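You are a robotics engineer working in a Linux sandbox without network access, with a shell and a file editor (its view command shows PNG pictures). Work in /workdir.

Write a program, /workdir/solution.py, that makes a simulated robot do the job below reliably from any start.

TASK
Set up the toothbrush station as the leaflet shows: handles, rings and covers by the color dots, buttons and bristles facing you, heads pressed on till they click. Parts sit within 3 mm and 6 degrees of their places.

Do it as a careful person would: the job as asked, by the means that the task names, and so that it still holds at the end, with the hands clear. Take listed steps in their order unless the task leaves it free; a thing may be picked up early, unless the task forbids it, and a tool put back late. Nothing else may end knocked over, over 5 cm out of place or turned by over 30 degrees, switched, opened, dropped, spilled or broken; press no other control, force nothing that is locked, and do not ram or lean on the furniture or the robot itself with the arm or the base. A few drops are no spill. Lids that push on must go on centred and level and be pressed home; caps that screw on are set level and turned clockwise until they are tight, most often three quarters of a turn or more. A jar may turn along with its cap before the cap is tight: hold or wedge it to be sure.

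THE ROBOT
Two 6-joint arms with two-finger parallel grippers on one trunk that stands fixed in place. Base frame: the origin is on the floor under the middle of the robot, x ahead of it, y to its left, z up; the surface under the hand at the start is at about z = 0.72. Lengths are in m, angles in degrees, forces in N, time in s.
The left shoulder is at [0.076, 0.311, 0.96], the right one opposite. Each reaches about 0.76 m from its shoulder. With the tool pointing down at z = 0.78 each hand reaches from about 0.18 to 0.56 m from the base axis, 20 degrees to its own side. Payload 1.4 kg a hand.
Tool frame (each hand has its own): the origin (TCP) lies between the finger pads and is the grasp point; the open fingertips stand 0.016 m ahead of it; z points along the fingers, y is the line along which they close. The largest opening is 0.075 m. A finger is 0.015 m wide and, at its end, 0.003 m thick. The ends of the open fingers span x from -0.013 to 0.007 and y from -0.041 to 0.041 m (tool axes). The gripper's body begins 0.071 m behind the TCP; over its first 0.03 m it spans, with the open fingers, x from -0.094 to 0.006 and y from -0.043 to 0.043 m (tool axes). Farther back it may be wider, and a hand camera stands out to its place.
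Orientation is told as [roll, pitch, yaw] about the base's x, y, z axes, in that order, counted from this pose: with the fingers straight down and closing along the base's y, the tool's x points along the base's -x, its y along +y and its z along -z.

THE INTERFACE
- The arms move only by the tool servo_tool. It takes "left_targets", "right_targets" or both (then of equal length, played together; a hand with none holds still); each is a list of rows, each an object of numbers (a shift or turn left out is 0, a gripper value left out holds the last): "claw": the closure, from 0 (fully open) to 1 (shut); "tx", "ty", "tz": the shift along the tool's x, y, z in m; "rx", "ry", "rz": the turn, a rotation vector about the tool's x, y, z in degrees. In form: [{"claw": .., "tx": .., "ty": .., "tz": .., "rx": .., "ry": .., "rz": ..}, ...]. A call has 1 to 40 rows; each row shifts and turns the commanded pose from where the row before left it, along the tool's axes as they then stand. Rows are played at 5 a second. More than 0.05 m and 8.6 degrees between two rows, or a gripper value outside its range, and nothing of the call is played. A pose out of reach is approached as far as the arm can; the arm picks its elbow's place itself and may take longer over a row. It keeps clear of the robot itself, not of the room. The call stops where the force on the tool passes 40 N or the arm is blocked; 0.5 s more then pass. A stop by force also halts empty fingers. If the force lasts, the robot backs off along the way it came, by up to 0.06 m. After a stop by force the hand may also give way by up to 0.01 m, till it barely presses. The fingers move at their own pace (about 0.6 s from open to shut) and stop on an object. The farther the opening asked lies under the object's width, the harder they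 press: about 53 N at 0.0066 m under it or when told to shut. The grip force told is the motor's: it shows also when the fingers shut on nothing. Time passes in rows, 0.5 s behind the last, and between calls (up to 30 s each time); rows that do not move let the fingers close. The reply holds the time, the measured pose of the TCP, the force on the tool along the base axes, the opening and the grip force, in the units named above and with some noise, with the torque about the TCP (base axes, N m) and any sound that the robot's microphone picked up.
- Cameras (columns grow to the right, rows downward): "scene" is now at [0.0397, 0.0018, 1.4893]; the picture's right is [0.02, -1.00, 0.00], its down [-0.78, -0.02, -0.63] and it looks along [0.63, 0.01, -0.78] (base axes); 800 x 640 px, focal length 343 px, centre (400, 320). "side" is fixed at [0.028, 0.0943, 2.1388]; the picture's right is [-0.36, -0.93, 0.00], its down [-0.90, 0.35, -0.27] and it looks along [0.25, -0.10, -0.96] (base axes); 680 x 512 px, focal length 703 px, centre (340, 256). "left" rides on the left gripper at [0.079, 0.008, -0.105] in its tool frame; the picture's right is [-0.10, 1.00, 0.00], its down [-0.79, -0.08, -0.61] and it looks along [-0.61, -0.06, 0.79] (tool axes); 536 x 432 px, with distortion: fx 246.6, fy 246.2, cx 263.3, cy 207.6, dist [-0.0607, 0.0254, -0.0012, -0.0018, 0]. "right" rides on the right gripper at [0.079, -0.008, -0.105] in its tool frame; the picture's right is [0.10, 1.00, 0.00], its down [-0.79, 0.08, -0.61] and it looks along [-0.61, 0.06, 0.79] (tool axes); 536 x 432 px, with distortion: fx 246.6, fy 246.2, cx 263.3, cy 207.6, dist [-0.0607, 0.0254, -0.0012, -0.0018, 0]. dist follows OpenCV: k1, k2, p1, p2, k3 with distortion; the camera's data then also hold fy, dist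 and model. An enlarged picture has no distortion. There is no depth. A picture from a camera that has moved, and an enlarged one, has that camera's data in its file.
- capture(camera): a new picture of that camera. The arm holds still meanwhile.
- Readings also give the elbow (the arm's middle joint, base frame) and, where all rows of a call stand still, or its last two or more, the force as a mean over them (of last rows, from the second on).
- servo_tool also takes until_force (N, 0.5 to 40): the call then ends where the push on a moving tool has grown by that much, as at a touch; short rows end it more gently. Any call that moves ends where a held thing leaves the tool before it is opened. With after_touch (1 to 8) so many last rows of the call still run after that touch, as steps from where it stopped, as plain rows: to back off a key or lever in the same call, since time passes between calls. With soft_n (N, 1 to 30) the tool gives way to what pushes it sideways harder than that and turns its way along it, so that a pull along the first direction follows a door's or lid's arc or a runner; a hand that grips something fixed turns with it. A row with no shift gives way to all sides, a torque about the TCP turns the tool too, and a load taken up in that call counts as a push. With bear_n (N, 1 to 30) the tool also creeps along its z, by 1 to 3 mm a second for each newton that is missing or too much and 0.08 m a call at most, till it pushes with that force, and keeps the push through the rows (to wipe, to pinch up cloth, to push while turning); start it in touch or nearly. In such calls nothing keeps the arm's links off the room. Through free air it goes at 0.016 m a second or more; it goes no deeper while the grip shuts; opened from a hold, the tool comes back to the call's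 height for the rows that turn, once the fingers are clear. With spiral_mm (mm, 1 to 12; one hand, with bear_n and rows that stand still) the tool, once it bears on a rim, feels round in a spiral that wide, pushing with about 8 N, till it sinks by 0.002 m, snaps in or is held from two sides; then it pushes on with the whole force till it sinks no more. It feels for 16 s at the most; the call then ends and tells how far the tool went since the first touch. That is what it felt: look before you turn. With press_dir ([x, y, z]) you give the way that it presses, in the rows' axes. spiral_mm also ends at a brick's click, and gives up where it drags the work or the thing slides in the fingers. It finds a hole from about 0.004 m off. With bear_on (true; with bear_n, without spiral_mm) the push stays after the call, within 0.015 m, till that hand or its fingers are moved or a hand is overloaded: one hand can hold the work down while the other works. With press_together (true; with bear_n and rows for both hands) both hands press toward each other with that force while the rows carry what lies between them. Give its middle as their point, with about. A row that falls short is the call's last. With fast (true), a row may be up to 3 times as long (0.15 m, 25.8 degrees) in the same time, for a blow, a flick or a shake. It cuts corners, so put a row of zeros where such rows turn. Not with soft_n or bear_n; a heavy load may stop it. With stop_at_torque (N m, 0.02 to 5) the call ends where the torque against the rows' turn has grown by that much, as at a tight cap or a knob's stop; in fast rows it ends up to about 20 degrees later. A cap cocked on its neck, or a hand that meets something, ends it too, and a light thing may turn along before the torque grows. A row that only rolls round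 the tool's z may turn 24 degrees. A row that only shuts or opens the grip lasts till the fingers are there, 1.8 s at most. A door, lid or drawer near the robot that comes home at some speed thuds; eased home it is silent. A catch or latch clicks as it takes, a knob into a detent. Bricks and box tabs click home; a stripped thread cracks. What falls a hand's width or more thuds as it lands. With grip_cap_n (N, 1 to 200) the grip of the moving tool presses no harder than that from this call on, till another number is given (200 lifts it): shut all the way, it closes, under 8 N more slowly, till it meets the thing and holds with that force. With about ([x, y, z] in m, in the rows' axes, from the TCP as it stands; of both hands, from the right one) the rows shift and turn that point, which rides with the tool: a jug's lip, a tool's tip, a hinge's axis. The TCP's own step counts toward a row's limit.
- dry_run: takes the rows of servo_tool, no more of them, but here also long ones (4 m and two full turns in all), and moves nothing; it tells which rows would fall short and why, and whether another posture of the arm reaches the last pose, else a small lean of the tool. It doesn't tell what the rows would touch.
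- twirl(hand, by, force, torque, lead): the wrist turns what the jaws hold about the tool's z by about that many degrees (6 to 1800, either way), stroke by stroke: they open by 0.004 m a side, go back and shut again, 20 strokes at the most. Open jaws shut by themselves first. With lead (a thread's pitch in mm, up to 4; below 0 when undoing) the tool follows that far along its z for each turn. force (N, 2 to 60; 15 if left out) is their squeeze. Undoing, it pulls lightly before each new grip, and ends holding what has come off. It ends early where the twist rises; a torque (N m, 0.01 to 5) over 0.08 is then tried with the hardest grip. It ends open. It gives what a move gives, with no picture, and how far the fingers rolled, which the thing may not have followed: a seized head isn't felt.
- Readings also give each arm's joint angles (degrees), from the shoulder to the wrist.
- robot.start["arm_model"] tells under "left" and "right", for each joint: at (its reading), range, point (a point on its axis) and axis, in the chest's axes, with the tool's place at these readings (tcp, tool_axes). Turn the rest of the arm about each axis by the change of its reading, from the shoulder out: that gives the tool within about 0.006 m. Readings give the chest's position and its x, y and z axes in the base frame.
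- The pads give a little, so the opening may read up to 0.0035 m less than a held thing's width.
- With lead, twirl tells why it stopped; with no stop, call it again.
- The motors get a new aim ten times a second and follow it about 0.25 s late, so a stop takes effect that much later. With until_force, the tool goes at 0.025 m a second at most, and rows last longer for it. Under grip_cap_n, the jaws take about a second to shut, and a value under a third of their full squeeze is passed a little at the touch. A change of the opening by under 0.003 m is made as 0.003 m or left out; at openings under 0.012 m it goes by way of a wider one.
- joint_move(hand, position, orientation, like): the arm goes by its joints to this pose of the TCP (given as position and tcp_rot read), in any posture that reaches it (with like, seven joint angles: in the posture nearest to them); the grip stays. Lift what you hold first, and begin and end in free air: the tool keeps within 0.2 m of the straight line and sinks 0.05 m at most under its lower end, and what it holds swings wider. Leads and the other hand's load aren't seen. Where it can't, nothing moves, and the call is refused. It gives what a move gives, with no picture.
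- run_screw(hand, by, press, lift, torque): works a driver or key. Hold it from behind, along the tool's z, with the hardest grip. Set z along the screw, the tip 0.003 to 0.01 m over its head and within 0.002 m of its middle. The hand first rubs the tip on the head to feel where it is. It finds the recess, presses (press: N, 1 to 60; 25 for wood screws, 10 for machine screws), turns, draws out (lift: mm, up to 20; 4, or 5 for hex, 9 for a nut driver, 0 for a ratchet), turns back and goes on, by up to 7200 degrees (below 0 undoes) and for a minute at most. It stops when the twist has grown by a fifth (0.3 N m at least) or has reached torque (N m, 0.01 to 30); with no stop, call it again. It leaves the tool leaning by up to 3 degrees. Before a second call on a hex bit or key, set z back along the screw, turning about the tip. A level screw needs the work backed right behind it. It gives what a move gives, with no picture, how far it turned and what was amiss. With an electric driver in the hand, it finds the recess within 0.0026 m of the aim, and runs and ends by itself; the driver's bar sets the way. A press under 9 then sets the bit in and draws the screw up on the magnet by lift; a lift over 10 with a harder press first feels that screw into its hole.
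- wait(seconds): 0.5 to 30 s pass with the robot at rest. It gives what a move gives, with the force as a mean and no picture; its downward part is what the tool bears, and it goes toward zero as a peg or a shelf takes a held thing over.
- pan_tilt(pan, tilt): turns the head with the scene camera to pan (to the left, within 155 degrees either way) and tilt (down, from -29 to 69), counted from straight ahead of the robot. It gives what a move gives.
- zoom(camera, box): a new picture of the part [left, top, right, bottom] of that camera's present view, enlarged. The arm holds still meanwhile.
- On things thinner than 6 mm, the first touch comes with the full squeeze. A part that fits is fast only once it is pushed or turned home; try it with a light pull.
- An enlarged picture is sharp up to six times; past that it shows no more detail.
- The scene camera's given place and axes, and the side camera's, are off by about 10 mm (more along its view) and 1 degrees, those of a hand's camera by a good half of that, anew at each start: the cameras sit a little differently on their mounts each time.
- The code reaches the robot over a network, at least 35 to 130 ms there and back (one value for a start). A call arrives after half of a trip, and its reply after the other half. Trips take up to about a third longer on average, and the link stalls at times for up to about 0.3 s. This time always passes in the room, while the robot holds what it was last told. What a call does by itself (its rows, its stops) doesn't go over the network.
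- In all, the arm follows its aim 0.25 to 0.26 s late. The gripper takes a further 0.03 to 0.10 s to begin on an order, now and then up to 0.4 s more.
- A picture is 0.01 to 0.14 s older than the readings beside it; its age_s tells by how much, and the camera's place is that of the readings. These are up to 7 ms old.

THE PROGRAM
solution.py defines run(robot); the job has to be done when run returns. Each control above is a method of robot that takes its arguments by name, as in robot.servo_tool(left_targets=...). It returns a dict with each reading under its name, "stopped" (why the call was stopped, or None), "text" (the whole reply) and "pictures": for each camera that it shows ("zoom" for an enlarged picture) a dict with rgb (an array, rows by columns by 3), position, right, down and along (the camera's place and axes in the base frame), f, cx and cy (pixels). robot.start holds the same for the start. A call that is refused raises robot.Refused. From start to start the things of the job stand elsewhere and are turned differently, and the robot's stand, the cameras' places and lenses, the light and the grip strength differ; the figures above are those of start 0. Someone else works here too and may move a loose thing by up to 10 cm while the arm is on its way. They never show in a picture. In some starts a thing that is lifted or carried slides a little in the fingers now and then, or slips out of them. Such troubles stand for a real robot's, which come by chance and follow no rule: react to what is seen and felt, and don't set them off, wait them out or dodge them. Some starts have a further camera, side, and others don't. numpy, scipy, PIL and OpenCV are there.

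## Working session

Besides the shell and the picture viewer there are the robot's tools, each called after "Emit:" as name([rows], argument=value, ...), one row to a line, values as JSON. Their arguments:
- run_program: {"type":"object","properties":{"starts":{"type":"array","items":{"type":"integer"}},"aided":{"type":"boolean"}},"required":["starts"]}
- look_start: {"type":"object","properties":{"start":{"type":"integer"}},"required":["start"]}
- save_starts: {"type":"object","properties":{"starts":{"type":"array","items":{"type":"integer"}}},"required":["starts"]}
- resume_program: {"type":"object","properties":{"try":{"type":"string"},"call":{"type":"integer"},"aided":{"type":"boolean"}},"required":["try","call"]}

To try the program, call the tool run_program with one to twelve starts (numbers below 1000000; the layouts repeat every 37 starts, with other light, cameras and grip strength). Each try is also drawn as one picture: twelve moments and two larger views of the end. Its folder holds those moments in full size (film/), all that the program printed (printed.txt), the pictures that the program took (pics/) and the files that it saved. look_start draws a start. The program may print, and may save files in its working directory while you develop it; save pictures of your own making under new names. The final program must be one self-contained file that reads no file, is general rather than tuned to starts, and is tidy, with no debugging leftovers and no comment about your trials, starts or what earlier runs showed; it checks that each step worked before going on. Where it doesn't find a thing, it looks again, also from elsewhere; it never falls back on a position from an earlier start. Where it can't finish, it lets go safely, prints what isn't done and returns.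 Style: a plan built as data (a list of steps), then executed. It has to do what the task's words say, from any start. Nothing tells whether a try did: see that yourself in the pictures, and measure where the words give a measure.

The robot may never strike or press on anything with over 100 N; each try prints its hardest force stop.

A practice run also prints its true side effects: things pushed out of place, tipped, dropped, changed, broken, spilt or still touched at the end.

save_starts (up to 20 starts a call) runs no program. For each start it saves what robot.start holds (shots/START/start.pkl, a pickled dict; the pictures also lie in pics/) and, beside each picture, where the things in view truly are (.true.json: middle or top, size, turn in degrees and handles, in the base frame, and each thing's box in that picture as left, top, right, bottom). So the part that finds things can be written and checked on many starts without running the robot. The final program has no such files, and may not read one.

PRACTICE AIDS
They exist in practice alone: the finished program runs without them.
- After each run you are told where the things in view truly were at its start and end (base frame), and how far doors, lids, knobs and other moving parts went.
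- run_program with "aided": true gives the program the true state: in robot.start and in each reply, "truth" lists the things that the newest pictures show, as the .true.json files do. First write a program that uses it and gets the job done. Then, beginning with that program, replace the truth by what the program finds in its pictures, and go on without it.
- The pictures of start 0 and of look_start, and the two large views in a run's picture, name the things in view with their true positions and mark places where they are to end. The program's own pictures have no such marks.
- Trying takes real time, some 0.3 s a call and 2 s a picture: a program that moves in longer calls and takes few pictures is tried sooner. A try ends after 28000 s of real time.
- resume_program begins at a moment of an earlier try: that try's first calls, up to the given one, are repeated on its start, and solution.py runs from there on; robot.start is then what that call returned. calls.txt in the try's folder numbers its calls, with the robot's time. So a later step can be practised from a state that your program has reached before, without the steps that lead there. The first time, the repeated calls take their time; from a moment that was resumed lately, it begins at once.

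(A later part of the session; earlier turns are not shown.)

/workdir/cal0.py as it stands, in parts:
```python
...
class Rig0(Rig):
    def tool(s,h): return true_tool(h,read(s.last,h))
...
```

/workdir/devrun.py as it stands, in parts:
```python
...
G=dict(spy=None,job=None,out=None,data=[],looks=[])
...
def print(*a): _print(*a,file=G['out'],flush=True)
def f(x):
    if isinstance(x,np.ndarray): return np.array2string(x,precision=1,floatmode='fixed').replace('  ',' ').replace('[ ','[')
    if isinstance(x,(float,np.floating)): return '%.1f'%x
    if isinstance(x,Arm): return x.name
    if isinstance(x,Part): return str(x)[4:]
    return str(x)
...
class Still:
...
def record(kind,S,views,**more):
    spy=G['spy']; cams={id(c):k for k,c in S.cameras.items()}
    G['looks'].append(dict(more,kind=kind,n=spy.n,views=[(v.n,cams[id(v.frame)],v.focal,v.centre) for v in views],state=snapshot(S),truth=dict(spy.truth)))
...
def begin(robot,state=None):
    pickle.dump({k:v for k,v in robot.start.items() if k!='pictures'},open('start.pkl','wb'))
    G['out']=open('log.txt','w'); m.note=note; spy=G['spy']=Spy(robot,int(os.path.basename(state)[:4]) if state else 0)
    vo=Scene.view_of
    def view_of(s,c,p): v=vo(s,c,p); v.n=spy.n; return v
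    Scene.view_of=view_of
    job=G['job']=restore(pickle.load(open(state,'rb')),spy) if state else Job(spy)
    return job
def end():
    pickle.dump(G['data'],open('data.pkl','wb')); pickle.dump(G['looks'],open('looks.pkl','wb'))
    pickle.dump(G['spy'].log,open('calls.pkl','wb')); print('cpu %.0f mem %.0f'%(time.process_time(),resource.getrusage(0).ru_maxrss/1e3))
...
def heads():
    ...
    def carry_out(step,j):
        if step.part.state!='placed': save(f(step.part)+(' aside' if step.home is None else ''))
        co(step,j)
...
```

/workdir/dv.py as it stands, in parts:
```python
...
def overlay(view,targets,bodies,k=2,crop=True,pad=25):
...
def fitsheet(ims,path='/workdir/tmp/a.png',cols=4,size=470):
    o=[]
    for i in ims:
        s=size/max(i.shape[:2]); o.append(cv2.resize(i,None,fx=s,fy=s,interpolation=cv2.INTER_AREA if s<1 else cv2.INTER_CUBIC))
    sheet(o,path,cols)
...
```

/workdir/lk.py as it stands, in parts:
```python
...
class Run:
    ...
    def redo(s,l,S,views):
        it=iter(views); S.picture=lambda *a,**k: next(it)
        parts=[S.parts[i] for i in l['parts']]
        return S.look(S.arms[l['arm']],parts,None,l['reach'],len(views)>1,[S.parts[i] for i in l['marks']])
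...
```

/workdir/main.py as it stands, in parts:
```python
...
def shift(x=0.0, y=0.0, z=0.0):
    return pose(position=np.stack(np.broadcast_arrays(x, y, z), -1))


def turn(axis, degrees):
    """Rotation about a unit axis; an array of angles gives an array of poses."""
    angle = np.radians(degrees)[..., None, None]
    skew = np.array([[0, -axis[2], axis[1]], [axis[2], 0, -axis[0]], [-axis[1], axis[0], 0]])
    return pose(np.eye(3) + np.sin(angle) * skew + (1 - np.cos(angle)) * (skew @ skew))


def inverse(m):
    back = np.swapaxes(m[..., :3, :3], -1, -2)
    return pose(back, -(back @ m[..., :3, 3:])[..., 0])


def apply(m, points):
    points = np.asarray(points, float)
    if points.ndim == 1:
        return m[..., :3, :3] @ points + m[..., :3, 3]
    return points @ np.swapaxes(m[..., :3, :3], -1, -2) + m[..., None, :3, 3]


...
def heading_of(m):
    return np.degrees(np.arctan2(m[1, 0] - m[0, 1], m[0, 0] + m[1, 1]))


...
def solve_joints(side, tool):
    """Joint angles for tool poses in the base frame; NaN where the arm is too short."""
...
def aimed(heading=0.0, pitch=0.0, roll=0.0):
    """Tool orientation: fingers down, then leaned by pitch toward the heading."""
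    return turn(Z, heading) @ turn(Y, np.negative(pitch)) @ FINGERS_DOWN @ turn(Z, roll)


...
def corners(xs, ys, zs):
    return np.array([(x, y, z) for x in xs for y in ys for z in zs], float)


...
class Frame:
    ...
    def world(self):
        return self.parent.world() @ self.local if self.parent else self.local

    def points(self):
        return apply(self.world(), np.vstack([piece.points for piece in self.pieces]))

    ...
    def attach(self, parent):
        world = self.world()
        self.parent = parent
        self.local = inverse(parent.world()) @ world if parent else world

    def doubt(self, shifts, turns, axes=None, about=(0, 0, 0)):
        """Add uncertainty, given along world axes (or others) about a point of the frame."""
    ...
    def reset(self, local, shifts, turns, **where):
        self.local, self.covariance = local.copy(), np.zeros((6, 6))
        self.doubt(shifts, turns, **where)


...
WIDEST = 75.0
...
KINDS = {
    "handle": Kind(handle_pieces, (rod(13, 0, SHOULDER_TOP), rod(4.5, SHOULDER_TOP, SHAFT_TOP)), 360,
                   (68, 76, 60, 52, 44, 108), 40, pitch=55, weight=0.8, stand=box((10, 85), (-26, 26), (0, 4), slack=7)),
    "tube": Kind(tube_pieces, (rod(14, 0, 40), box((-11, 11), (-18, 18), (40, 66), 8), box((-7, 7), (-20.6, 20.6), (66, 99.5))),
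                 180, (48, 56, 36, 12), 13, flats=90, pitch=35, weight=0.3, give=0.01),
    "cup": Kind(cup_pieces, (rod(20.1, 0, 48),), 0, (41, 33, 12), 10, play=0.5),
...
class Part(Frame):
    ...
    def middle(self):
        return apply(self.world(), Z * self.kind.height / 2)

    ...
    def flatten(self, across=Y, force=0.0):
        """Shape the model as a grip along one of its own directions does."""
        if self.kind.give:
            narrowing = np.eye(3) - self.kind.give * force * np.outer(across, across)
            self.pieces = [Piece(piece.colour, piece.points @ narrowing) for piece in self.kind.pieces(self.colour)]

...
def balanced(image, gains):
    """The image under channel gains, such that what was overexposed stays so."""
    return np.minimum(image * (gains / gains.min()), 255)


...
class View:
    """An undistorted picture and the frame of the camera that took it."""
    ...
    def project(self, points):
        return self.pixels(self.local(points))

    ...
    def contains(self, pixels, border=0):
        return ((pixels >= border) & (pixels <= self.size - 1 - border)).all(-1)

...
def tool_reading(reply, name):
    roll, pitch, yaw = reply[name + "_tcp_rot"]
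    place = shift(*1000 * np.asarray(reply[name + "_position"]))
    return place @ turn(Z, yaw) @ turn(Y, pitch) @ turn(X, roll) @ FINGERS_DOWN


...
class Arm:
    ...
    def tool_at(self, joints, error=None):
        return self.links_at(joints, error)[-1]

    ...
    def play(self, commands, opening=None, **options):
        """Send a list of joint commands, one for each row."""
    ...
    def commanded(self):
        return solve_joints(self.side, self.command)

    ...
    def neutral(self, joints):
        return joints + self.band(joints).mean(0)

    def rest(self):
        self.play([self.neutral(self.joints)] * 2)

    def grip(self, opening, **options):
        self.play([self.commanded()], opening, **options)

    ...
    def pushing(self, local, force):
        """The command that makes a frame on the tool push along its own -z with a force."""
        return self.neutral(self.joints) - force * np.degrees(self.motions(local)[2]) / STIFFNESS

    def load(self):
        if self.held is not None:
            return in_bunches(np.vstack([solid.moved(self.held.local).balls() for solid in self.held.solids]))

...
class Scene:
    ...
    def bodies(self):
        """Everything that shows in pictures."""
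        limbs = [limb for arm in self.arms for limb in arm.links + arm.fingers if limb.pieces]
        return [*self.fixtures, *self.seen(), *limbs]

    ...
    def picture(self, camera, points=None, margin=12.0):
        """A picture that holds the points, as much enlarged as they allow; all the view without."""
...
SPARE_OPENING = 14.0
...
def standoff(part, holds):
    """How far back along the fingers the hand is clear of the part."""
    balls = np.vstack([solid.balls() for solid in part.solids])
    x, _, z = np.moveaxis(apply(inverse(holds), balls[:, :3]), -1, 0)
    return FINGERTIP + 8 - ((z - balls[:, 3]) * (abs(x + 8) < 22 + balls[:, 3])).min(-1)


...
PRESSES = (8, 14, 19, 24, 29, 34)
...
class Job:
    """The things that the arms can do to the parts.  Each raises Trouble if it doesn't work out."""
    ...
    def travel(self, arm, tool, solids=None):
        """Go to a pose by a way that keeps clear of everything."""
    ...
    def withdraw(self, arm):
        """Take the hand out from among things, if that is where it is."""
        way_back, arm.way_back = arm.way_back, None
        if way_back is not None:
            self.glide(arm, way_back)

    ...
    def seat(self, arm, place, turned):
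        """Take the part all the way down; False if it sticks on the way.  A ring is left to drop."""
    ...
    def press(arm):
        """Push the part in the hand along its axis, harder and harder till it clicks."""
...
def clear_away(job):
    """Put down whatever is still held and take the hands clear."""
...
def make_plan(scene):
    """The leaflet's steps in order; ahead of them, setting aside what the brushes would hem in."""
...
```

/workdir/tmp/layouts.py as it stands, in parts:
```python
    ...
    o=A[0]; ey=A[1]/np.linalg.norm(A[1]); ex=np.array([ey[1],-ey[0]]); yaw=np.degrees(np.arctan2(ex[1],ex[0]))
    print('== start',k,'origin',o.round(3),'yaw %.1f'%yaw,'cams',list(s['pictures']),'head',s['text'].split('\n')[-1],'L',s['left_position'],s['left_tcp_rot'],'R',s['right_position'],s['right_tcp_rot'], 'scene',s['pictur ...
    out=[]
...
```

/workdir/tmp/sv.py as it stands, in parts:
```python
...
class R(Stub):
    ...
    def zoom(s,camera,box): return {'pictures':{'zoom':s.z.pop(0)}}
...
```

```bash
cd /workdir && grep -n "def head_pieces" -A16 src/30_shapes.py; grep -h "placed.*head" runs/01[789]*/log.txt | awk '{print $4, $NF}' | sort | awk '{a[$1]=a[$1]" "$2} END{for(k in a) print k,a[k]}' | tr -d ']'; grep -B3 HEADS runs/019_start9/log.txt | cut -c1-120; ls runs/019_start9/raw | sed -n '/062/p;/063/p' | tr '\n' ' '
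```

```text
41:def head_pieces(_):
42-    return [lathe("white", (0, 6.6), (0.7, 7.25), (12.2, 7.25), (20, 6)),
43-            lathe("white", (20, 6), (47, 3.55)),
44-            Piece("white", rounded_block((-1, 4.65), (-5.55, 5.55), (44, 66), 2.2)),
45-            block("bristle", (-7.8, -1), (-3.9, 3.9), (48.2, 63.9))]
46-
47-
48-def cover_pieces(colour):
49-    return [lathe(colour, (0, 12.5), (28, 12.5), (31, 10.5)), disc("hole", 9.9, turn(X, 180))]
50-
51-
52-def tube_pieces(_):
53-    waist, crimp = circle(1, 62) * (8.4, 17, 1), corners((-0.4, 0.4), (-20.6, 20.6), (99.5,))
54-    return [lathe("orange", (0, 13.2), (0.8, 14), (24, 14)),
55-            Piece("white", np.vstack([circle(13.5, 24), waist])), Piece("white", np.vstack([waist, crimp]))]
56-
57-
yellow  -0.5 -0.9 -1.1 -1.2 -2.2 -2.5 -3.3 -3.5 -3.7 -3.8 -4.5 -4.9 0.7 1.2
pink  -0.1 -0.3 -0.5 -0.6 -0.6 -1.1 -1.7 -2.0 -2.3 -2.4 -2.7 0.0 0.6 1.6
green  -0.2 -0.3 -0.4 -0.6 -2.1 -3.8 0.1 0.1 0.1 0.5 0.7 0.9 0.9 1.5
blue  -0.8 -1.1 -2.0 0.2 0.5 0.8 1.4 1.6 1.9 2.5 2.8 3.1 3.9 3.9
 623   851s review yellow handle 84.3 [0.5 0.1 -0.2 0.0 -0.2 -3.2]
 624   851s review pink handle 91.0 [0.1 0.4 0.1 0.1 0.1 -2.1]
 625   851s review blue handle 77.0 [0.4 0.6 0.2 0.1 -0.3 2.2]
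HEADS blue ? (handle 2.0; believed 6 2); yellow ? (handle -3.0; believed -7 -3); pink ? (handle -2.0; believed -1 -2); g
0062.jpg 0063.jpg 0622.jpg 0623.jpg 0624.jpg 0625.jpg 0626.jpg 0627.jpg 0628.jpg 0629.jpg 0630.jpg 0631.jpg 0635.jpg 0636.jpg 0639.jpg 
```

```bash
cd /workdir && grep "== saved" runs/019_start9/log.txt | sed -n 9,18p; grep "truth.*handle" runs/019_start9/log.txt; cat > tmp/x_yaw.py <<'EOF'
import devrun,main as m
from devrun import *
def run(robot,state):
    job=begin(robot,state); S=job.scene; m.rate_sides=lambda *a:0; m.would_be_hemmed_in=lambda *a:0
    colours={p:p.colour for p in S.parts}; plan=make_plan(S)
    steps=[s for s in plan if isinstance(s,Move) and s.part.sort=='head']
    extra=[20,-10,10,0]; ins=Job.insert; seat=Job.seat
    def insert(s,arm,place,turned): ins(s,arm,place,turned@turn(Z,E))
    def seat2(s,arm,place,turned):
        r=seat(s,arm,place,turned)
        if r and abs(heading_of(turned))>=7: s.press(arm)
        return r
    Job.insert=insert; Job.seat=seat2; m.MOVES_PER_STEP=1
    try:
        for st,E in zip(steps,extra):
            print('=====',st.part,E); st.carry_out(job)
        clear_away(job)
        for st in steps: st.part.state='placed'
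        heads()
        arm=S.arms[0]
        for y in (62,-62):
            job.travel(arm,shift(-45,y,215)@aimed(0,35)); S.picture('left',corners((10,50),(y-45,y+45),(120,175)))
            record('survey',S,[S.picture('left',corners((10,50),(y-45,y+45),(20,175)))],missing=[])
    except Exception: print(traceback.format_exc())
    finally: end()
EOF
ls runs/019_start9/states
```

```text
 350   448s == saved pink ring
 389   489s == saved blue ring
 422   527s == saved blue head
 463   615s == saved yellow head
 508   680s == saved green head
 580   782s == saved pink head
 619   843s == saved check
 629   851s == saved blue cover
 676   919s == saved pink cover
 711   971s == saved green cover
      truth green toothbrush handle [0.437, 0.061, 0.813] -90.0 0
      truth yellow toothbrush handle [0.437, -0.063, 0.813] -90.0 0
      truth pink toothbrush handle [0.437, -0.001, 0.813] -90.0 0
      truth blue toothbrush handle [0.437, 0.123, 0.813] -90.0 0
0049.pkl
0088.pkl
0124.pkl
0166.pkl
0219.pkl
0263.pkl
0269.pkl
0311.pkl
0350.pkl
0389.pkl
0422.pkl
0463.pkl
0508.pkl
0580.pkl
0619.pkl
0629.pkl
0676.pkl
0711.pkl
0744.pkl
0779.pkl
0789.pkl
0825.pkl
0861.pkl
0900.pkl
0943.pkl
```

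```bash
cd /workdir && cat > solution.py <<'EOF'
import sys; sys.path.insert(0,'/workdir'); sys.path.insert(0,'/workdir/tmp')
import x_yaw
def run(robot):
    x_yaw.run(robot,'/workdir/runs/019_start9/states/0422.pkl')
EOF
```

```text
(no output)
```

Emit:
resume_program(try="019_start9", call=422, aided=true)

```text
start 9: the program ran to its end; ended at 758 s after 198 calls; force stops 0; side effects: none; picture: runs/020_start9/film.png
truly, at the start (base frame, m): blue toothbrush handle middle [0.4, -0.244, 0.745], turned -90.0 degrees; blue name ring middle [0.579, 0.21, 0.743], turned -90.0 degrees; blue bristle cover middle [0.58, -0.335, 0.747], turned -147.0 degrees; green toothbrush handle middle [0.401, 0.371, 0.745], turned -90.0 degrees; green name ring middle [0.579, -0.202, 0.743], turned -90.0 degrees; green bristle cover middle [0.517, 0.325, 0.747], turned -90.0 degrees; pink toothbrush handle middle [0.401, 0.306, 0.745], turned -90.0 degrees; pink name ring middle [0.579, -0.15, 0.743], turned -90.0 degrees; pink bristle cover middle [0.541, 0.379, 0.747], turned -90.0 degrees; yellow toothbrush handle middle [0.4, -0.311, 0.745], turned -90.0 degrees; yellow name ring middle [0.579, 0.262, 0.743], turned -90.0 degrees; yellow bristle cover middle [0.561, -0.252, 0.747], turned 162.0 degrees; small toothpaste tube middle [0.325, 0.22, 0.781], turned 130.0 degrees; purple floss case middle [0.529, 0.121, 0.757], turned 0.0 degrees; red sand timer middle [0.584, -0.07, 0.767], turned 149.0 degrees; teal rinse cup middle [0.52, 0.052, 0.756], turned 70.0 degrees
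truly, at the end (base frame, m): blue toothbrush handle middle [0.437, 0.123, 0.813], turned -87.0 degrees; blue name ring middle [0.437, 0.123, 0.865], turned -91.0 degrees; blue bristle cover middle [0.58, -0.335, 0.747], turned -147.0 degrees; green toothbrush handle middle [0.436, 0.061, 0.813], turned -90.0 degrees; green name ring middle [0.436, 0.061, 0.865], turned -59.0 degrees; green bristle cover middle [0.517, 0.325, 0.747], turned -90.0 degrees; pink toothbrush handle middle [0.437, -0.001, 0.813], turned -92.0 degrees; pink name ring middle [0.437, -0.001, 0.865], turned -50.0 degrees; pink bristle cover middle [0.541, 0.379, 0.747], turned -90.0 degrees; yellow toothbrush handle middle [0.437, -0.063, 0.813], turned -92.0 degrees; yellow name ring middle [0.437, -0.063, 0.865], turned -144.0 degrees; yellow bristle cover middle [0.561, -0.252, 0.747], turned 162.0 degrees; small toothpaste tube middle [0.325, 0.22, 0.781], turned 130.0 degrees; purple floss case middle [0.336, 0.558, 0.745], turned 43.0 degrees; red sand timer middle [0.584, -0.07, 0.767], turned 149.0 degrees; teal rinse cup middle [0.52, 0.052, 0.756], turned 70.0 degrees
```

```bash
cd /workdir && grep -v "settle\|look\|travel" runs/020_start9/log.txt | cut -c1-170; ls runs/020_start9/raw | tail -4; python - <<'EOF'
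import cv2,glob,numpy as np
F=sorted(glob.glob('runs/020_start9/raw/*.jpg'))[-4:]
ims=[cv2.resize(cv2.imread(f),(670,540),interpolation=cv2.INTER_CUBIC) for f in F]
cv2.imwrite('tmp/a.png',np.vstack([np.hstack(ims[:2]),np.hstack(ims[2:])]))
EOF
```

```text
===== the blue head 20
 424     0s GRASP blue head left cost 3.4 pitch 20 side -15 z 22 open 28  cpu 1
 435   543s gripped blue head 12.5 38.1
 437   545s put blue head 0.7 home [30.1 93.8 106.7] 0.0
 447   554s lined up blue head [0.0 -0.6 4.6 -0.0 -0.1 0.4]
 450   556s lowered blue head [-0.8 -0.0 -3.5 0.8 0.8 1.1]
 451   559s seated blue head [3.0 -3.9 9.5 -0.3 -0.1 1.1] [-1.2, -0.1, 2.6]
 452   560s press 8 [0.3, 0.3, 6.1] [32.1 92.0 115.1] 
 453   562s press 14 [2.0, -1.0, 13.5] [27.6 94.0 110.7] 
 454   563s press 19 [1.6, -0.3, 16.8] [25.6 94.8 108.6] 
 455   564s EVENT heard: snap stopped: None widths 0.0125 0.0289
 455   564s press 24 [-0.9, 0.4, 21.1] [23.3 95.5 104.1] snap
 462   572s placed blue head [-1.0 -0.1 -0.8 0.2 0.4 23.5]
===== the yellow head -10
 464   572s GRASP yellow head right cost 3.4 pitch 20 side 15 z 22 open 28  cpu 3
 476   592s gripped yellow head 12.2 37.9
 478   594s put yellow head 0.8 home [30.4 -91.8 106.4] 0.0
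 491   606s lined up yellow head [0.3 0.0 3.2 -0.8 0.0 -0.2]
 494   608s lowered yellow head [-0.7 -0.7 -2.1 -1.4 0.7 -0.4]
 498   611s lowered yellow head [-0.8 -1.0 -4.8 -1.6 1.0 -0.6]
 499   614s seated yellow head [2.1 3.5 8.1 -1.0 0.1 -0.4] [0.0, 0.5, 2.6]
 500   615s press 8 [-0.7, 0.7, 6.4] [30.5 -92.5 112.8] 
 501   617s press 14 [-0.1, -0.3, 11.8] [27.6 -93.8 110.3] 
 502   618s press 19 [-0.3, 0.4, 15.6] [25.2 -95.2 107.8] 
 503   619s EVENT heard: snap stopped: None widths 0.0234 0.0122
 503   619s press 24 [1.1, 1.5, 20.3] [23.2 -97.0 101.9] snap
 510   627s placed yellow head [-0.1  0.2 -1.3 -1.5  0.6 -13.6]
===== the green head 10
 512   627s GRASP green head left cost 3.5 pitch 20 side -0 z 22 open 28  cpu 6
 524   647s gripped green head 13.0 45.3
 526   650s put green head 1.3 home [31.0 30.7 106.6] 0.0
 541   664s lined up green head [0.8 -0.6 4.8 -0.4 0.6 0.3]
 544   666s lowered green head [-0.3 0.1 -1.9 0.3 1.2 0.5]
 548   669s lowered green head [-0.6 0.4 -3.6 0.4 1.3 0.6]
 549   672s seated green head [2.2 -1.8 8.6 -0.1 0.7 0.6] [1.3, -1.2, 2.5]
 550   673s press 8 [-0.3, -0.3, 5.5] [30.2 29.7 114.4] 
 551   674s press 14 [3.2, -1.2, 13.1] [27.3 30.8 110.7] 
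 552   676s EVENT heard: snap stopped: None widths 0.013 0.0234
 552   676s press 19 [0.7, 0.5, 16.0] [25.9 31.2 105.8] snap
 559   684s placed green head [-0.2 0.2 0.9 -0.1 1.1 13.8]
===== the pink head 0
 561   684s GRASP pink head right cost 3.7 pitch 20 side 15 z 22 open 28  cpu 9
 573   705s gripped pink head 12.7 38.2
 575   708s put pink head 1.5 home [30.9 -31.0 106.9] 0.0
 592   725s lined up pink head [-0.2 0.3 2.8 -0.3 0.4 -0.7]
 595   727s lowered pink head [-1.1 -0.5 -4.0 -0.6 0.8 -0.9]
 596   730s seated pink head [4.4 3.7 6.0 0.3 -0.3 -1.0] [0.2, -0.3, 3.2]
 597   731s press 8 [3.6, 3.0, 8.8] [34.2 -28.1 111.9] 
 598   733s press 14 [2.5, 1.1, 12.8] [31.5 -29.0 109.0] 
 599   734s EVENT heard: snap stopped: None widths 0.0242 0.0125
 599   734s press 19 [0.4, -0.4, 15.8] [26.6 -32.0 104.1] snap
 606   741s placed pink head [0.4 0.3 -1.8 -0.7 0.8 -4.8]
HEADS blue ? (handle 3.0; believed 24 1); yellow ? (handle -2.0; believed -14 -0); pink ? (handle -2.0; believed -4 0); green ? (handle 0.0; believed 14 1)
cpu 12 mem 137
0615.jpg
0616.jpg
0619.jpg
0620.jpg
```

View /workdir/tmp/a.png

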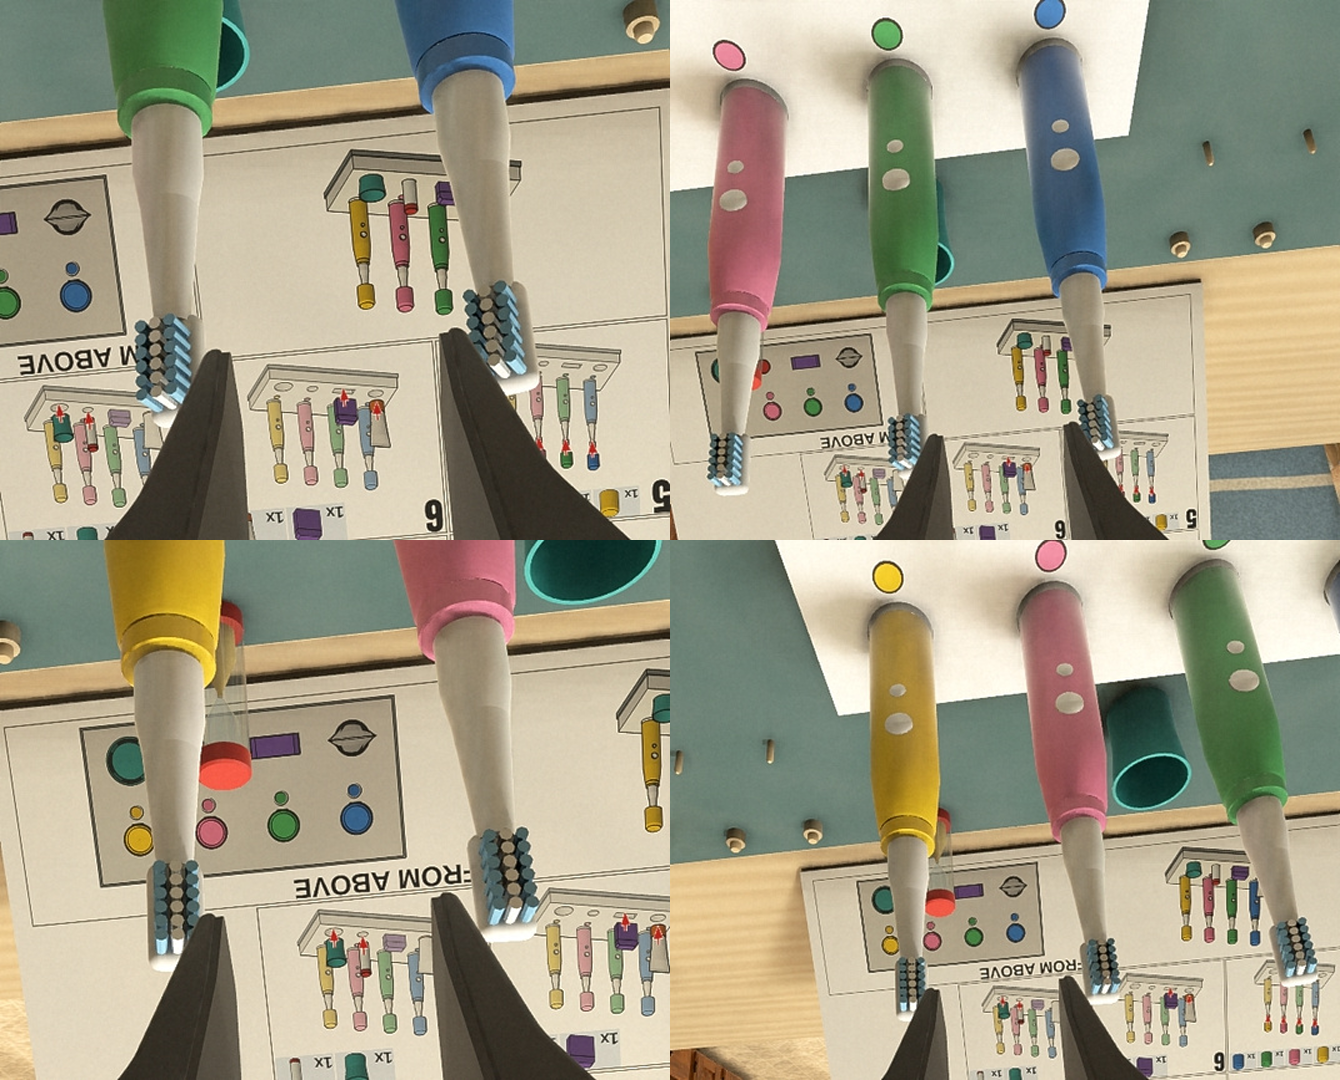

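```bash
cd /workdir && cat > tmp/hy.py <<'EOF'
import sys; sys.path.insert(0,'/workdir')
from lk import *
m.note=lambda *a:0
for name in sys.argv[1:]:
    R=Run(name); calls=pickle.load(open(R.d+'/calls.pkl','rb')); print(name); out=''
    for l in R.looks:
        if l['kind']!='look' or l['state']['parts'][l['parts'][0]][0] is None and 0: continue
        job=None
        i=l['parts'][0]
        if not 12<=i<16: continue
        job,S,views=R.load(l); p=S.parts[i]; arm=S.arms[l['arm']]; b=heading_of(p.world())
        if p.sort!='head': continue
        if p.state=='held' and out.count('|')==0: out+=' |'
        if p.state=='loose' and '|' in out:
            # presses
            seq=[c for c in calls if lastn<c[0]<l['n'] and c[1]=='servo_tool']; out+=' press:'
            for c in seq:
                j=solve_joints(arm.side,tool_reading(c[3],arm.name)); out+=' %.1f'%heading_of(larm.tool_at(j)@llocal)+'*'*bool(c[3].get('heard'))
        R.redo(l,S,views); a=heading_of(p.world())
        # free estimate
        job,S2,views=R.load(l); q=S2.parts[i]; q.doubt(0,(0,0,12),axes=q.world()); R.redo(l,S2,views)
        out+=' %.1f>%.1f(%.1f)'%(b,a,heading_of(q.world()))
        lastn,larm,llocal=l['n'],arm,p.local
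        if 'press' in out: print(' ',arm.name[0],p.colour[0],out); out=''
EOF
python -c "
from main import *
print([ (i,s) for i,s in enumerate(sort for sort in KINDS for c in (range(4) if sort in('handle','ring','cover','head') else [0]))])"; python tmp/hy.py 020_start9 019_start9 019_start37 019_start11
```

```text
[(0, 'handle'), (1, 'handle'), (2, 'handle'), (3, 'handle'), (4, 'tube'), (5, 'cup'), (6, 'floss'), (7, 'timer'), (8, 'cover'), (9, 'cover'), (10, 'cover'), (11, 'cover'), (12, 'head'), (13, 'head'), (14, 'head'), (15, 'head'), (16, 'ring'), (17, 'ring'), (18, 'ring'), (19, 'ring')]
020_start9
  l b  0.6>-0.1(-0.5) -0.1>-0.2(-0.6) | -0.1>2.6(3.7) 20.1>20.8(25.0) 20.5>20.7(23.7) 20.7>21.5(24.4) press: 21.5 21.5 21.5 21.5 21.4* 21.4 21.4 21.4 21.4 21.5 21.3>23.9(24.1)
  r y  0.3>0.1(-0.0) 0.2>0.4(1.1) | 0.3>-6.8(-6.0) -9.8>-10.4(-11.6) -10.1>-10.1(-13.1) -10.3>-10.3(-11.9) -10.3>-10.5(-12.0) -10.6>-10.7(-12.1) press: -10.5 -10.5 -10.4 -10.4 -10.4* -10.5 -10.6 -10.5 -10.5 -10.5 -10.6>-13.9(-14.7)
  l g  -0.8>-0.3(1.8) -0.3>-0.3(-0.3) | -0.4>-4.8(-5.2) 10.1>10.0(12.7) 10.8>10.9(13.5) 10.4>10.5(11.3) 10.5>10.7(11.6) 10.7>10.8(11.8) press: 10.8 10.8 10.6 10.6* 10.8 10.8 10.9 10.8 11.0 10.8>14.4(14.6)
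  r p  0.3>0.2(-0.3) 0.2>0.4(1.0) | 0.5>-0.2(-0.4) 0.2>-0.0(-0.3) -0.2>-0.4(-1.5) -0.3>-0.5(-1.5) -0.5>-0.7(-1.6) press: -0.8 -0.7 -0.6 -0.5* -0.6 -0.7 -0.6 -0.6 -0.6 -0.6>-4.6(-5.1)
019_start9
  l b  0.6>0.3(0.2) 0.3>0.2(0.1) | 0.3>1.6(1.7) 0.5>0.8(2.5) 0.3>0.6(1.8) 0.7>1.1(7.4) press: 1.1 1.1 1.1 1.0* 1.1 1.2 1.2 1.2 1.2 1.2>4.4(5.4)
  r y  0.3>0.3(0.1) 0.3>0.4(1.1) | 0.4>-0.3(-0.4) -0.0>-0.7(-1.8) 0.3>0.2(-0.7) 0.1>-0.0(-1.1) 0.1>-0.2(-1.5) press: -0.3 -0.2 -0.3 -0.2 -0.1* -0.3 -0.3 -0.3 -0.2 -0.2 -0.3>-3.4(-6.3)
  l g  -0.8>-0.7(-0.7) -0.7>-0.6(0.3) | -0.6>-4.7(-4.9) 0.3>0.4(3.0) 0.2>0.3(2.6) 0.3>0.4(0.8) 0.2>0.2(2.2) 0.3>0.4(2.0) -0.3>-0.3(0.7) 0.1>0.0(1.0) -0.1>0.1(1.1) press: 0.3 0.2 0.1 0.1 -0.0* 0.2 0.1 0.1 0.1 0.2 0.1>1.9(2.2)
  r p  0.3>-0.1(-1.0) -0.1>-0.3(0.5) | -0.3>-1.9(-1.9) 0.4>0.5(0.5) 0.1>0.4(4.1) 0.5>0.5(0.5) press: 0.5 0.5 0.5 0.5* 0.4 0.4 0.3 0.4 0.4 0.3>1.2(1.4)
019_start37
  l b  -2.1>-1.5(-0.5) -1.5>-1.2(0.5) | -1.2>0.3(0.7) -0.2>0.6(1.7) 0.2>0.4(1.1) 0.4>0.7(2.8) 0.5>0.8(2.0) press: 0.8 0.8 0.7 0.8 0.7* 0.8 0.8 0.8 0.8 0.5 0.7>3.3(3.9)
  r y  1.2>0.7(-0.1) 0.8>0.7(-0.2) | 0.7>-0.2(-0.3) -0.2>-0.4(-0.5) -0.2>-0.5(-0.1) -0.4>-0.8(-1.6) press: -0.8 -0.8 -0.8 -0.8* -0.7 -0.8 -0.8 -0.8 -0.6 -0.7>-4.5(-5.3)
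  l g  -1.8>-1.2(0.8) -1.2>-1.1(1.9) | -1.1>-0.7(-0.8) 0.5>1.3(2.1) 0.2>0.3(-7.0) -0.5>-0.2(-9.0) -0.2>-0.3(1.6) press: -0.4 -0.4 -0.4 -0.5* -0.4 -0.4 -0.4 -0.4 -0.6 -0.4>-1.9(-2.2)
  r p  1.5>0.8(-0.2) 0.7>0.9(0.8) | 0.9>0.4(0.1) -0.1>0.3(1.2) -0.0>-0.1(0.3) 0.0>0.1(0.6) press: 0.0 0.0 0.1 0.1 0.2* 0.1 0.0 0.0 0.0 0.1 -0.0>-2.5(-3.0)
019_start11
  l b  -1.9>-1.7(-0.7) -1.8>-1.7(0.0) | -1.8>0.1(0.3) -0.4>-0.3(-0.4) 0.1>0.3(0.7) 0.2>0.5(1.0) press: 0.5 0.5 0.3 0.2 0.1* 0.4 0.3 0.4 0.4 0.5 0.4>3.5(4.0)
  r y  -1.2>-0.4(0.1) -0.4>-0.3(0.5) | -0.2>0.7(0.7) 0.1>-0.4(-0.8) 0.1>-0.1(-1.4) 0.2>0.2(-0.7) 0.1>0.1(-0.8) press: 0.0 0.2 0.2 0.3 0.4* 0.2 0.1 -0.0 -0.0 -0.1 0.0>-4.5(-5.2)
  l g  -1.6>-1.0(0.8) -0.8>-0.7(2.1) | -0.7>1.6(1.7) -0.1>-0.8(-1.1) 0.0>-0.1(-3.1) 0.8>0.7(0.1) 0.8>0.8(1.0) press: 0.8 0.7 0.6 0.4* 0.6 0.6 0.7 0.7 1.0 0.7>0.1(0.0)
  r p  0.5>-0.3(-0.7) -0.3>-0.4(-0.6) | -0.3>-0.3(-0.3) -0.2>-1.0(-1.5) 0.1>-0.0(-0.5) -0.6>-0.6(-0.5) -0.5>-0.5(-1.0) press: -0.6 -0.4 -0.4 -0.3 -0.3* -0.4 -0.4 -0.5 -0.5 -0.6 -0.3>1.4(1.6)
```

```bash
cd /workdir && cat > tmp/x_yaw.py <<'EOF'
import devrun,main as m
from devrun import *
def run(robot,state,centre=False):
    job=begin(robot,state); S=job.scene; m.rate_sides=lambda *a:0; m.would_be_hemmed_in=lambda *a:0
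    plan=make_plan(S)
    steps=[s for s in plan if isinstance(s,Move) and s.part.sort=='head']
    def peek(tag,part,arm):
        h=part.home.stack[0]; S.picture('scene',h.points()); T=[t for t in G['spy'].last if 'handle' in t['name'] and part.colour in t['name']]
        R=[t for t in G['spy'].last if 'ring' in t['name'] and part.colour in t['name']]
        print('PEEK',tag,[(t['centre'],t['yaw']+90,t['tilt']) for t in T],[t['centre'] for t in R],f(arm.tool.world()[:3,3]),arm.reply[arm.name+'_contact_force'])
    def press(arm):
        peek('seated',arm.held,arm)
        for force in PRESSES:
            if any("snap" in sound for sound in arm.sounds): break
            arm.play(np.linspace(arm.commanded(), arm.pushing(arm.held.local, force), 5)[1:])
            peek(f'press {force} {arm.sounds[-1]}',arm.held,arm)
        arm.play(np.linspace(arm.commanded(), arm.neutral(arm.joints), 5)[1:])
        peek('neutral',arm.held,arm)
    def let_go(self, arm):
        part = arm.held
        arm.rest()
        peek('rest',part,arm)
        arm.grip(min(WIDEST, arm.opening + SPARE_OPENING - 3))
        peek('open',part,arm)
        arm.way_back = arm.tool.world() @ shift(z=-standoff(part, inverse(part.local)))
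        part.flatten()
        part.attach(None)
        part.state, arm.held = "loose", None
        arm.rest()
        self.withdraw(arm)
        peek('away',part,arm)
    Job.press=staticmethod(press); Job.let_go=let_go; m.MOVES_PER_STEP=1
    try:
        for st in steps:
            print('=====',st.part); st.carry_out(job)
    except Exception: print(traceback.format_exc())
    finally: end()
EOF
```

```text
(no output)
```

Emit:
resume_program(try="019_start9", call=422, aided=true)

```text
start 9: the program ran to its end; ended at 735 s after 210 calls; force stops 0; side effects: none; picture: runs/021_start9/film.png
truly, at the start (base frame, m): blue toothbrush handle middle [0.4, -0.244, 0.745], turned -90.0 degrees; blue name ring middle [0.579, 0.21, 0.743], turned -90.0 degrees; blue bristle cover middle [0.58, -0.335, 0.747], turned -147.0 degrees; green toothbrush handle middle [0.401, 0.371, 0.745], turned -90.0 degrees; green name ring middle [0.579, -0.202, 0.743], turned -90.0 degrees; green bristle cover middle [0.517, 0.325, 0.747], turned -90.0 degrees; pink toothbrush handle middle [0.401, 0.306, 0.745], turned -90.0 degrees; pink name ring middle [0.579, -0.15, 0.743], turned -90.0 degrees; pink bristle cover middle [0.541, 0.379, 0.747], turned -90.0 degrees; yellow toothbrush handle middle [0.4, -0.311, 0.745], turned -90.0 degrees; yellow name ring middle [0.579, 0.262, 0.743], turned -90.0 degrees; yellow bristle cover middle [0.561, -0.252, 0.747], turned 162.0 degrees; small toothpaste tube middle [0.325, 0.22, 0.781], turned 130.0 degrees; purple floss case middle [0.529, 0.121, 0.757], turned 0.0 degrees; red sand timer middle [0.584, -0.07, 0.767], turned 149.0 degrees; teal rinse cup middle [0.52, 0.052, 0.756], turned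 70.0 degrees
truly, at the end (base frame, m): blue toothbrush handle middle [0.437, 0.123, 0.813], turned -87.0 degrees; blue name ring middle [0.437, 0.123, 0.865], turned -91.0 degrees; blue bristle cover middle [0.58, -0.335, 0.747], turned -147.0 degrees; green toothbrush handle middle [0.437, 0.061, 0.813], turned -90.0 degrees; green name ring middle [0.436, 0.061, 0.865], turned -59.0 degrees; green bristle cover middle [0.517, 0.325, 0.747], turned -90.0 degrees; pink toothbrush handle middle [0.437, -0.001, 0.813], turned -92.0 degrees; pink name ring middle [0.436, -0.001, 0.865], turned -50.0 degrees; pink bristle cover middle [0.541, 0.379, 0.747], turned -90.0 degrees; yellow toothbrush handle middle [0.437, -0.063, 0.813], turned -93.0 degrees; yellow name ring middle [0.437, -0.063, 0.865], turned -145.0 degrees; yellow bristle cover middle [0.561, -0.252, 0.747], turned 162.0 degrees; small toothpaste tube middle [0.325, 0.22, 0.781], turned 130.0 degrees; purple floss case middle [0.336, 0.558, 0.745], turned 43.0 degrees; red sand timer middle [0.584, -0.07, 0.767], turned 149.0 degrees; teal rinse cup middle [0.52, 0.052, 0.756], turned 70.0 degrees
```

```bash
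cd /workdir && grep "PEEK\|====\|placed\|Error" runs/021_start9/log.txt | cut -c1-170
```

```text
===== the blue head
PEEK seated [([0.44, 0.122, 0.814], 3.0, 3)] [[0.442, 0.12, 0.865]] [30.7 92.5 139.1] [0.0, 0.7, 3.1]
PEEK press 8  [([0.439, 0.122, 0.814], 3.0, 2)] [[0.44, 0.121, 0.865]] [28.7 93.9 137.3] [0.4, 0.4, 6.5]
PEEK press 14  [([0.437, 0.123, 0.813], 3.0, 0)] [[0.437, 0.123, 0.865]] [24.2 95.9 133.3] [2.0, 0.3, 11.9]
PEEK press 19  [([0.436, 0.123, 0.813], 3.0, 0)] [[0.436, 0.123, 0.865]] [22.4 96.8 131.4] [1.2, -0.4, 17.4]
PEEK press 24 snap [([0.435, 0.124, 0.814], 3.0, 1)] [[0.435, 0.124, 0.865]] [18.3 98.5 125.4] [0.9, 0.0, 20.5]
PEEK neutral [([0.436, 0.124, 0.814], 3.0, 1)] [[0.435, 0.124, 0.865]] [22.8 95.5 129.7] [1.3, 0.4, 2.7]
PEEK rest [([0.436, 0.124, 0.814], 3.0, 1)] [[0.435, 0.124, 0.865]] [22.9 95.2 129.9] [0.5, -0.3, -0.3]
PEEK open [([0.437, 0.123, 0.813], 3.0, 0)] [[0.437, 0.123, 0.865]] [22.8 95.1 130.0] [1.4, -0.4, 0.1]
PEEK away [([0.437, 0.123, 0.813], 3.0, 0)] [[0.437, 0.123, 0.865]] [2.9 102.7 188.8] [2.0, 0.0, 0.2]
 470   572s placed blue head [0.2 -0.1 -1.7 0.2 0.4 2.1]
===== the yellow head
PEEK seated [([0.44, -0.061, 0.814], -2.0, 2)] [[0.442, -0.061, 0.865]] [29.1 -91.9 138.8] [1.4, 1.7, 2.7]
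PEEK press 8  [([0.439, -0.062, 0.814], -2.0, 2)] [[0.44, -0.062, 0.865]] [27.1 -93.4 136.8] [-0.1, 0.3, 5.8]
PEEK press 14  [([0.437, -0.063, 0.813], -2.0, 0)] [[0.437, -0.064, 0.865]] [23.3 -96.2 134.1] [0.3, 0.6, 10.1]
PEEK press 19  [([0.436, -0.064, 0.814], -2.0, 1)] [[0.435, -0.065, 0.865]] [20.4 -97.8 131.0] [1.2, 1.2, 14.9]
PEEK press 24 snap [([0.435, -0.064, 0.814], -3.0, 1)] [[0.434, -0.065, 0.865]] [18.5 -99.2 126.6] [-0.5, 0.6, 20.6]
PEEK neutral [([0.436, -0.064, 0.814], -3.0, 1)] [[0.435, -0.065, 0.865]] [21.9 -96.6 130.4] [-1.1, -0.4, 1.1]
PEEK rest [([0.436, -0.064, 0.814], -3.0, 1)] [[0.435, -0.065, 0.865]] [21.6 -95.7 130.7] [1.4, 1.0, 0.3]
PEEK open [([0.437, -0.063, 0.813], -3.0, 0)] [[0.437, -0.063, 0.865]] [21.5 -95.5 130.6] [-1.4, 0.0, -1.0]
PEEK away [([0.437, -0.063, 0.813], -3.0, 0)] [[0.437, -0.063, 0.865]] [ 3.3 -101.3 189.9] [1.6, 0.9, 0.5]
 532   630s placed yellow head [-0.6 -0.1 -1.2 -0.6 0.0 -3.4]
===== the green head
PEEK seated [([0.439, 0.06, 0.814], 0.0, 2)] [[0.44, 0.059, 0.865]] [27.7 28.5 135.9] [-1.1, 1.7, 2.5]
PEEK press 8  [([0.438, 0.06, 0.814], 0.0, 1)] [[0.438, 0.06, 0.865]] [25.9 28.5 135.1] [-1.3, 1.5, 5.6]
PEEK press 14  [([0.437, 0.061, 0.813], 0.0, 0)] [[0.437, 0.061, 0.865]] [23.3 30.3 133.1] [0.0, -0.8, 11.2]
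PEEK press 19 snap [([0.437, 0.061, 0.813], 0.0, 0)] [[0.436, 0.061, 0.865]] [21.9 31.6 127.8] [0.8, -0.5, 15.6]
PEEK neutral [([0.437, 0.061, 0.813], 0.0, 0)] [[0.437, 0.061, 0.865]] [24.2 30.4 129.8] [0.4, -0.8, 1.4]
PEEK rest [([0.437, 0.061, 0.814], 0.0, 0)] [[0.437, 0.061, 0.865]] [24.4 30.4 130.0] [-1.7, 0.9, -1.8]
PEEK open [([0.437, 0.061, 0.813], 0.0, 0)] [[0.436, 0.061, 0.865]] [24.7 30.8 130.0] [2.4, -2.0, 0.6]
PEEK away [([0.437, 0.061, 0.813], 0.0, 0)] [[0.436, 0.061, 0.865]] [4.9 28.7 191.5] [-0.8, 1.3, -1.2]
 581   680s placed green head [-1.1 0.2 1.0 0.4 1.5 -1.6]
===== the pink head
PEEK seated [([0.44, 0.001, 0.814], -2.0, 3)] [[0.442, 0.002, 0.865]] [29.2 -28.7 137.3] [0.8, 0.8, 2.5]
PEEK press 8  [([0.44, 0.001, 0.814], -2.0, 3)] [[0.442, 0.002, 0.865]] [28.9 -28.5 136.6] [-0.2, 0.0, 6.4]
PEEK press 14  [([0.438, 0.0, 0.814], -2.0, 1)] [[0.439, 0.0, 0.865]] [26.3 -31.0 134.4] [-1.7, -1.9, 11.2]
PEEK press 19 snap [([0.437, -0.001, 0.813], -2.0, 1)] [[0.437, -0.002, 0.865]] [22.6 -32.6 128.7] [-1.9, -0.9, 15.7]
PEEK neutral [([0.437, -0.001, 0.814], -2.0, 0)] [[0.437, -0.002, 0.865]] [23.9 -31.6 131.6] [-4.4, -2.6, -0.7]
PEEK rest [([0.437, -0.001, 0.814], -2.0, 0)] [[0.437, -0.002, 0.865]] [24.0 -31.5 131.9] [0.4, -0.7, -0.9]
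PEEK open [([0.437, -0.001, 0.813], -2.0, 0)] [[0.436, -0.001, 0.865]] [24.0 -31.5 131.9] [-0.4, -1.1, 0.3]
PEEK away [([0.437, -0.001, 0.813], -2.0, 0)] [[0.436, -0.001, 0.865]] [3.1 -29.9 192.6] [1.1, -0.2, -1.0]
 632   735s placed pink head [-0.1 -0.1 0.4 -1.1 0.8 1.3]
```

```bash
cd /workdir && cat > tmp/hy2.py <<'EOF'
import sys; sys.path.insert(0,'/workdir')
from lk import *
m.note=lambda *a:0
R=Run('020_start9'); ims=[]
L=[l for l in R.looks if l['kind']=='survey'][-2:]
for l in L:
    job,S,views=R.load(l); arm=S.arms[0]; v=views[0]
    H=[p for p in S.parts if p.sort=='handle']
    for h in H: h.doubt(.3,(.5,.5,5))
    print(fit([v],[S.station]+H,[arm.tool]+H,S.bodies(),6)[S.station],[(h.colour,round(heading_of(h.world()),1)) for h in H])
    n=l['views'][0][0]-1; files=[f for f in sorted(glob.glob(R.d+'/pics/*zoom.json'))]
    import json; meta=json.load(open(files[-4+2*L.index(l)] if l is L[0] else files[-2]))
    z=View(balanced(cv2.imread(f'{R.d}/raw/{n:04d}.jpg')[...,::-1],S.gains['left']),meta['f'],(meta['cx']-.5,meta['cy']-.5),arm.camera)
    for p in S.parts:
        if p.sort=='head' and z.contains(z.project(p.middle())):
            p.reset(p.local,(1,1,1),(1.5,1.5,15)); sh=fit([z],[p],[p],S.bodies(),3)[p]; print(p.colour,sh,'yaw %.1f'%heading_of(p.world()))
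            c=z.project(apply(p.world(),Z*55)).astype(int)*4; o=overlay(z,[p],S.bodies(),k=4,crop=False); ims.append(o[max(c[1]-260,0):c[1]+260,max(c[0]-200,0):c[0]+200])
fitsheet(ims,cols=4,size=470)
EOF
python tmp/hy2.py
```

```text
(np.float64(0.999999996232824), np.float64(265.4508258072183)) [('blue', np.float64(3.7)), ('green', np.float64(-0.1)), ('pink', np.float64(-2.8)), ('yellow', np.float64(-0.2))]
blue (np.float64(0.8056102901176184), np.float64(162.79286253936806)) yaw 24.5
green (np.float64(0.9226313310099897), np.float64(155.93630314202068)) yaw 18.0
(np.float64(0.9999999964638647), np.float64(282.79460665108087)) [('blue', np.float64(0.6)), ('green', np.float64(1.3)), ('pink', np.float64(-1.9)), ('yellow', np.float64(-1.7))]
yellow (np.float64(0.9007346875911223), np.float64(172.96100722551097)) yaw -12.5
pink (np.float64(0.8491489477582209), np.float64(178.91338976710114)) yaw -3.8
```

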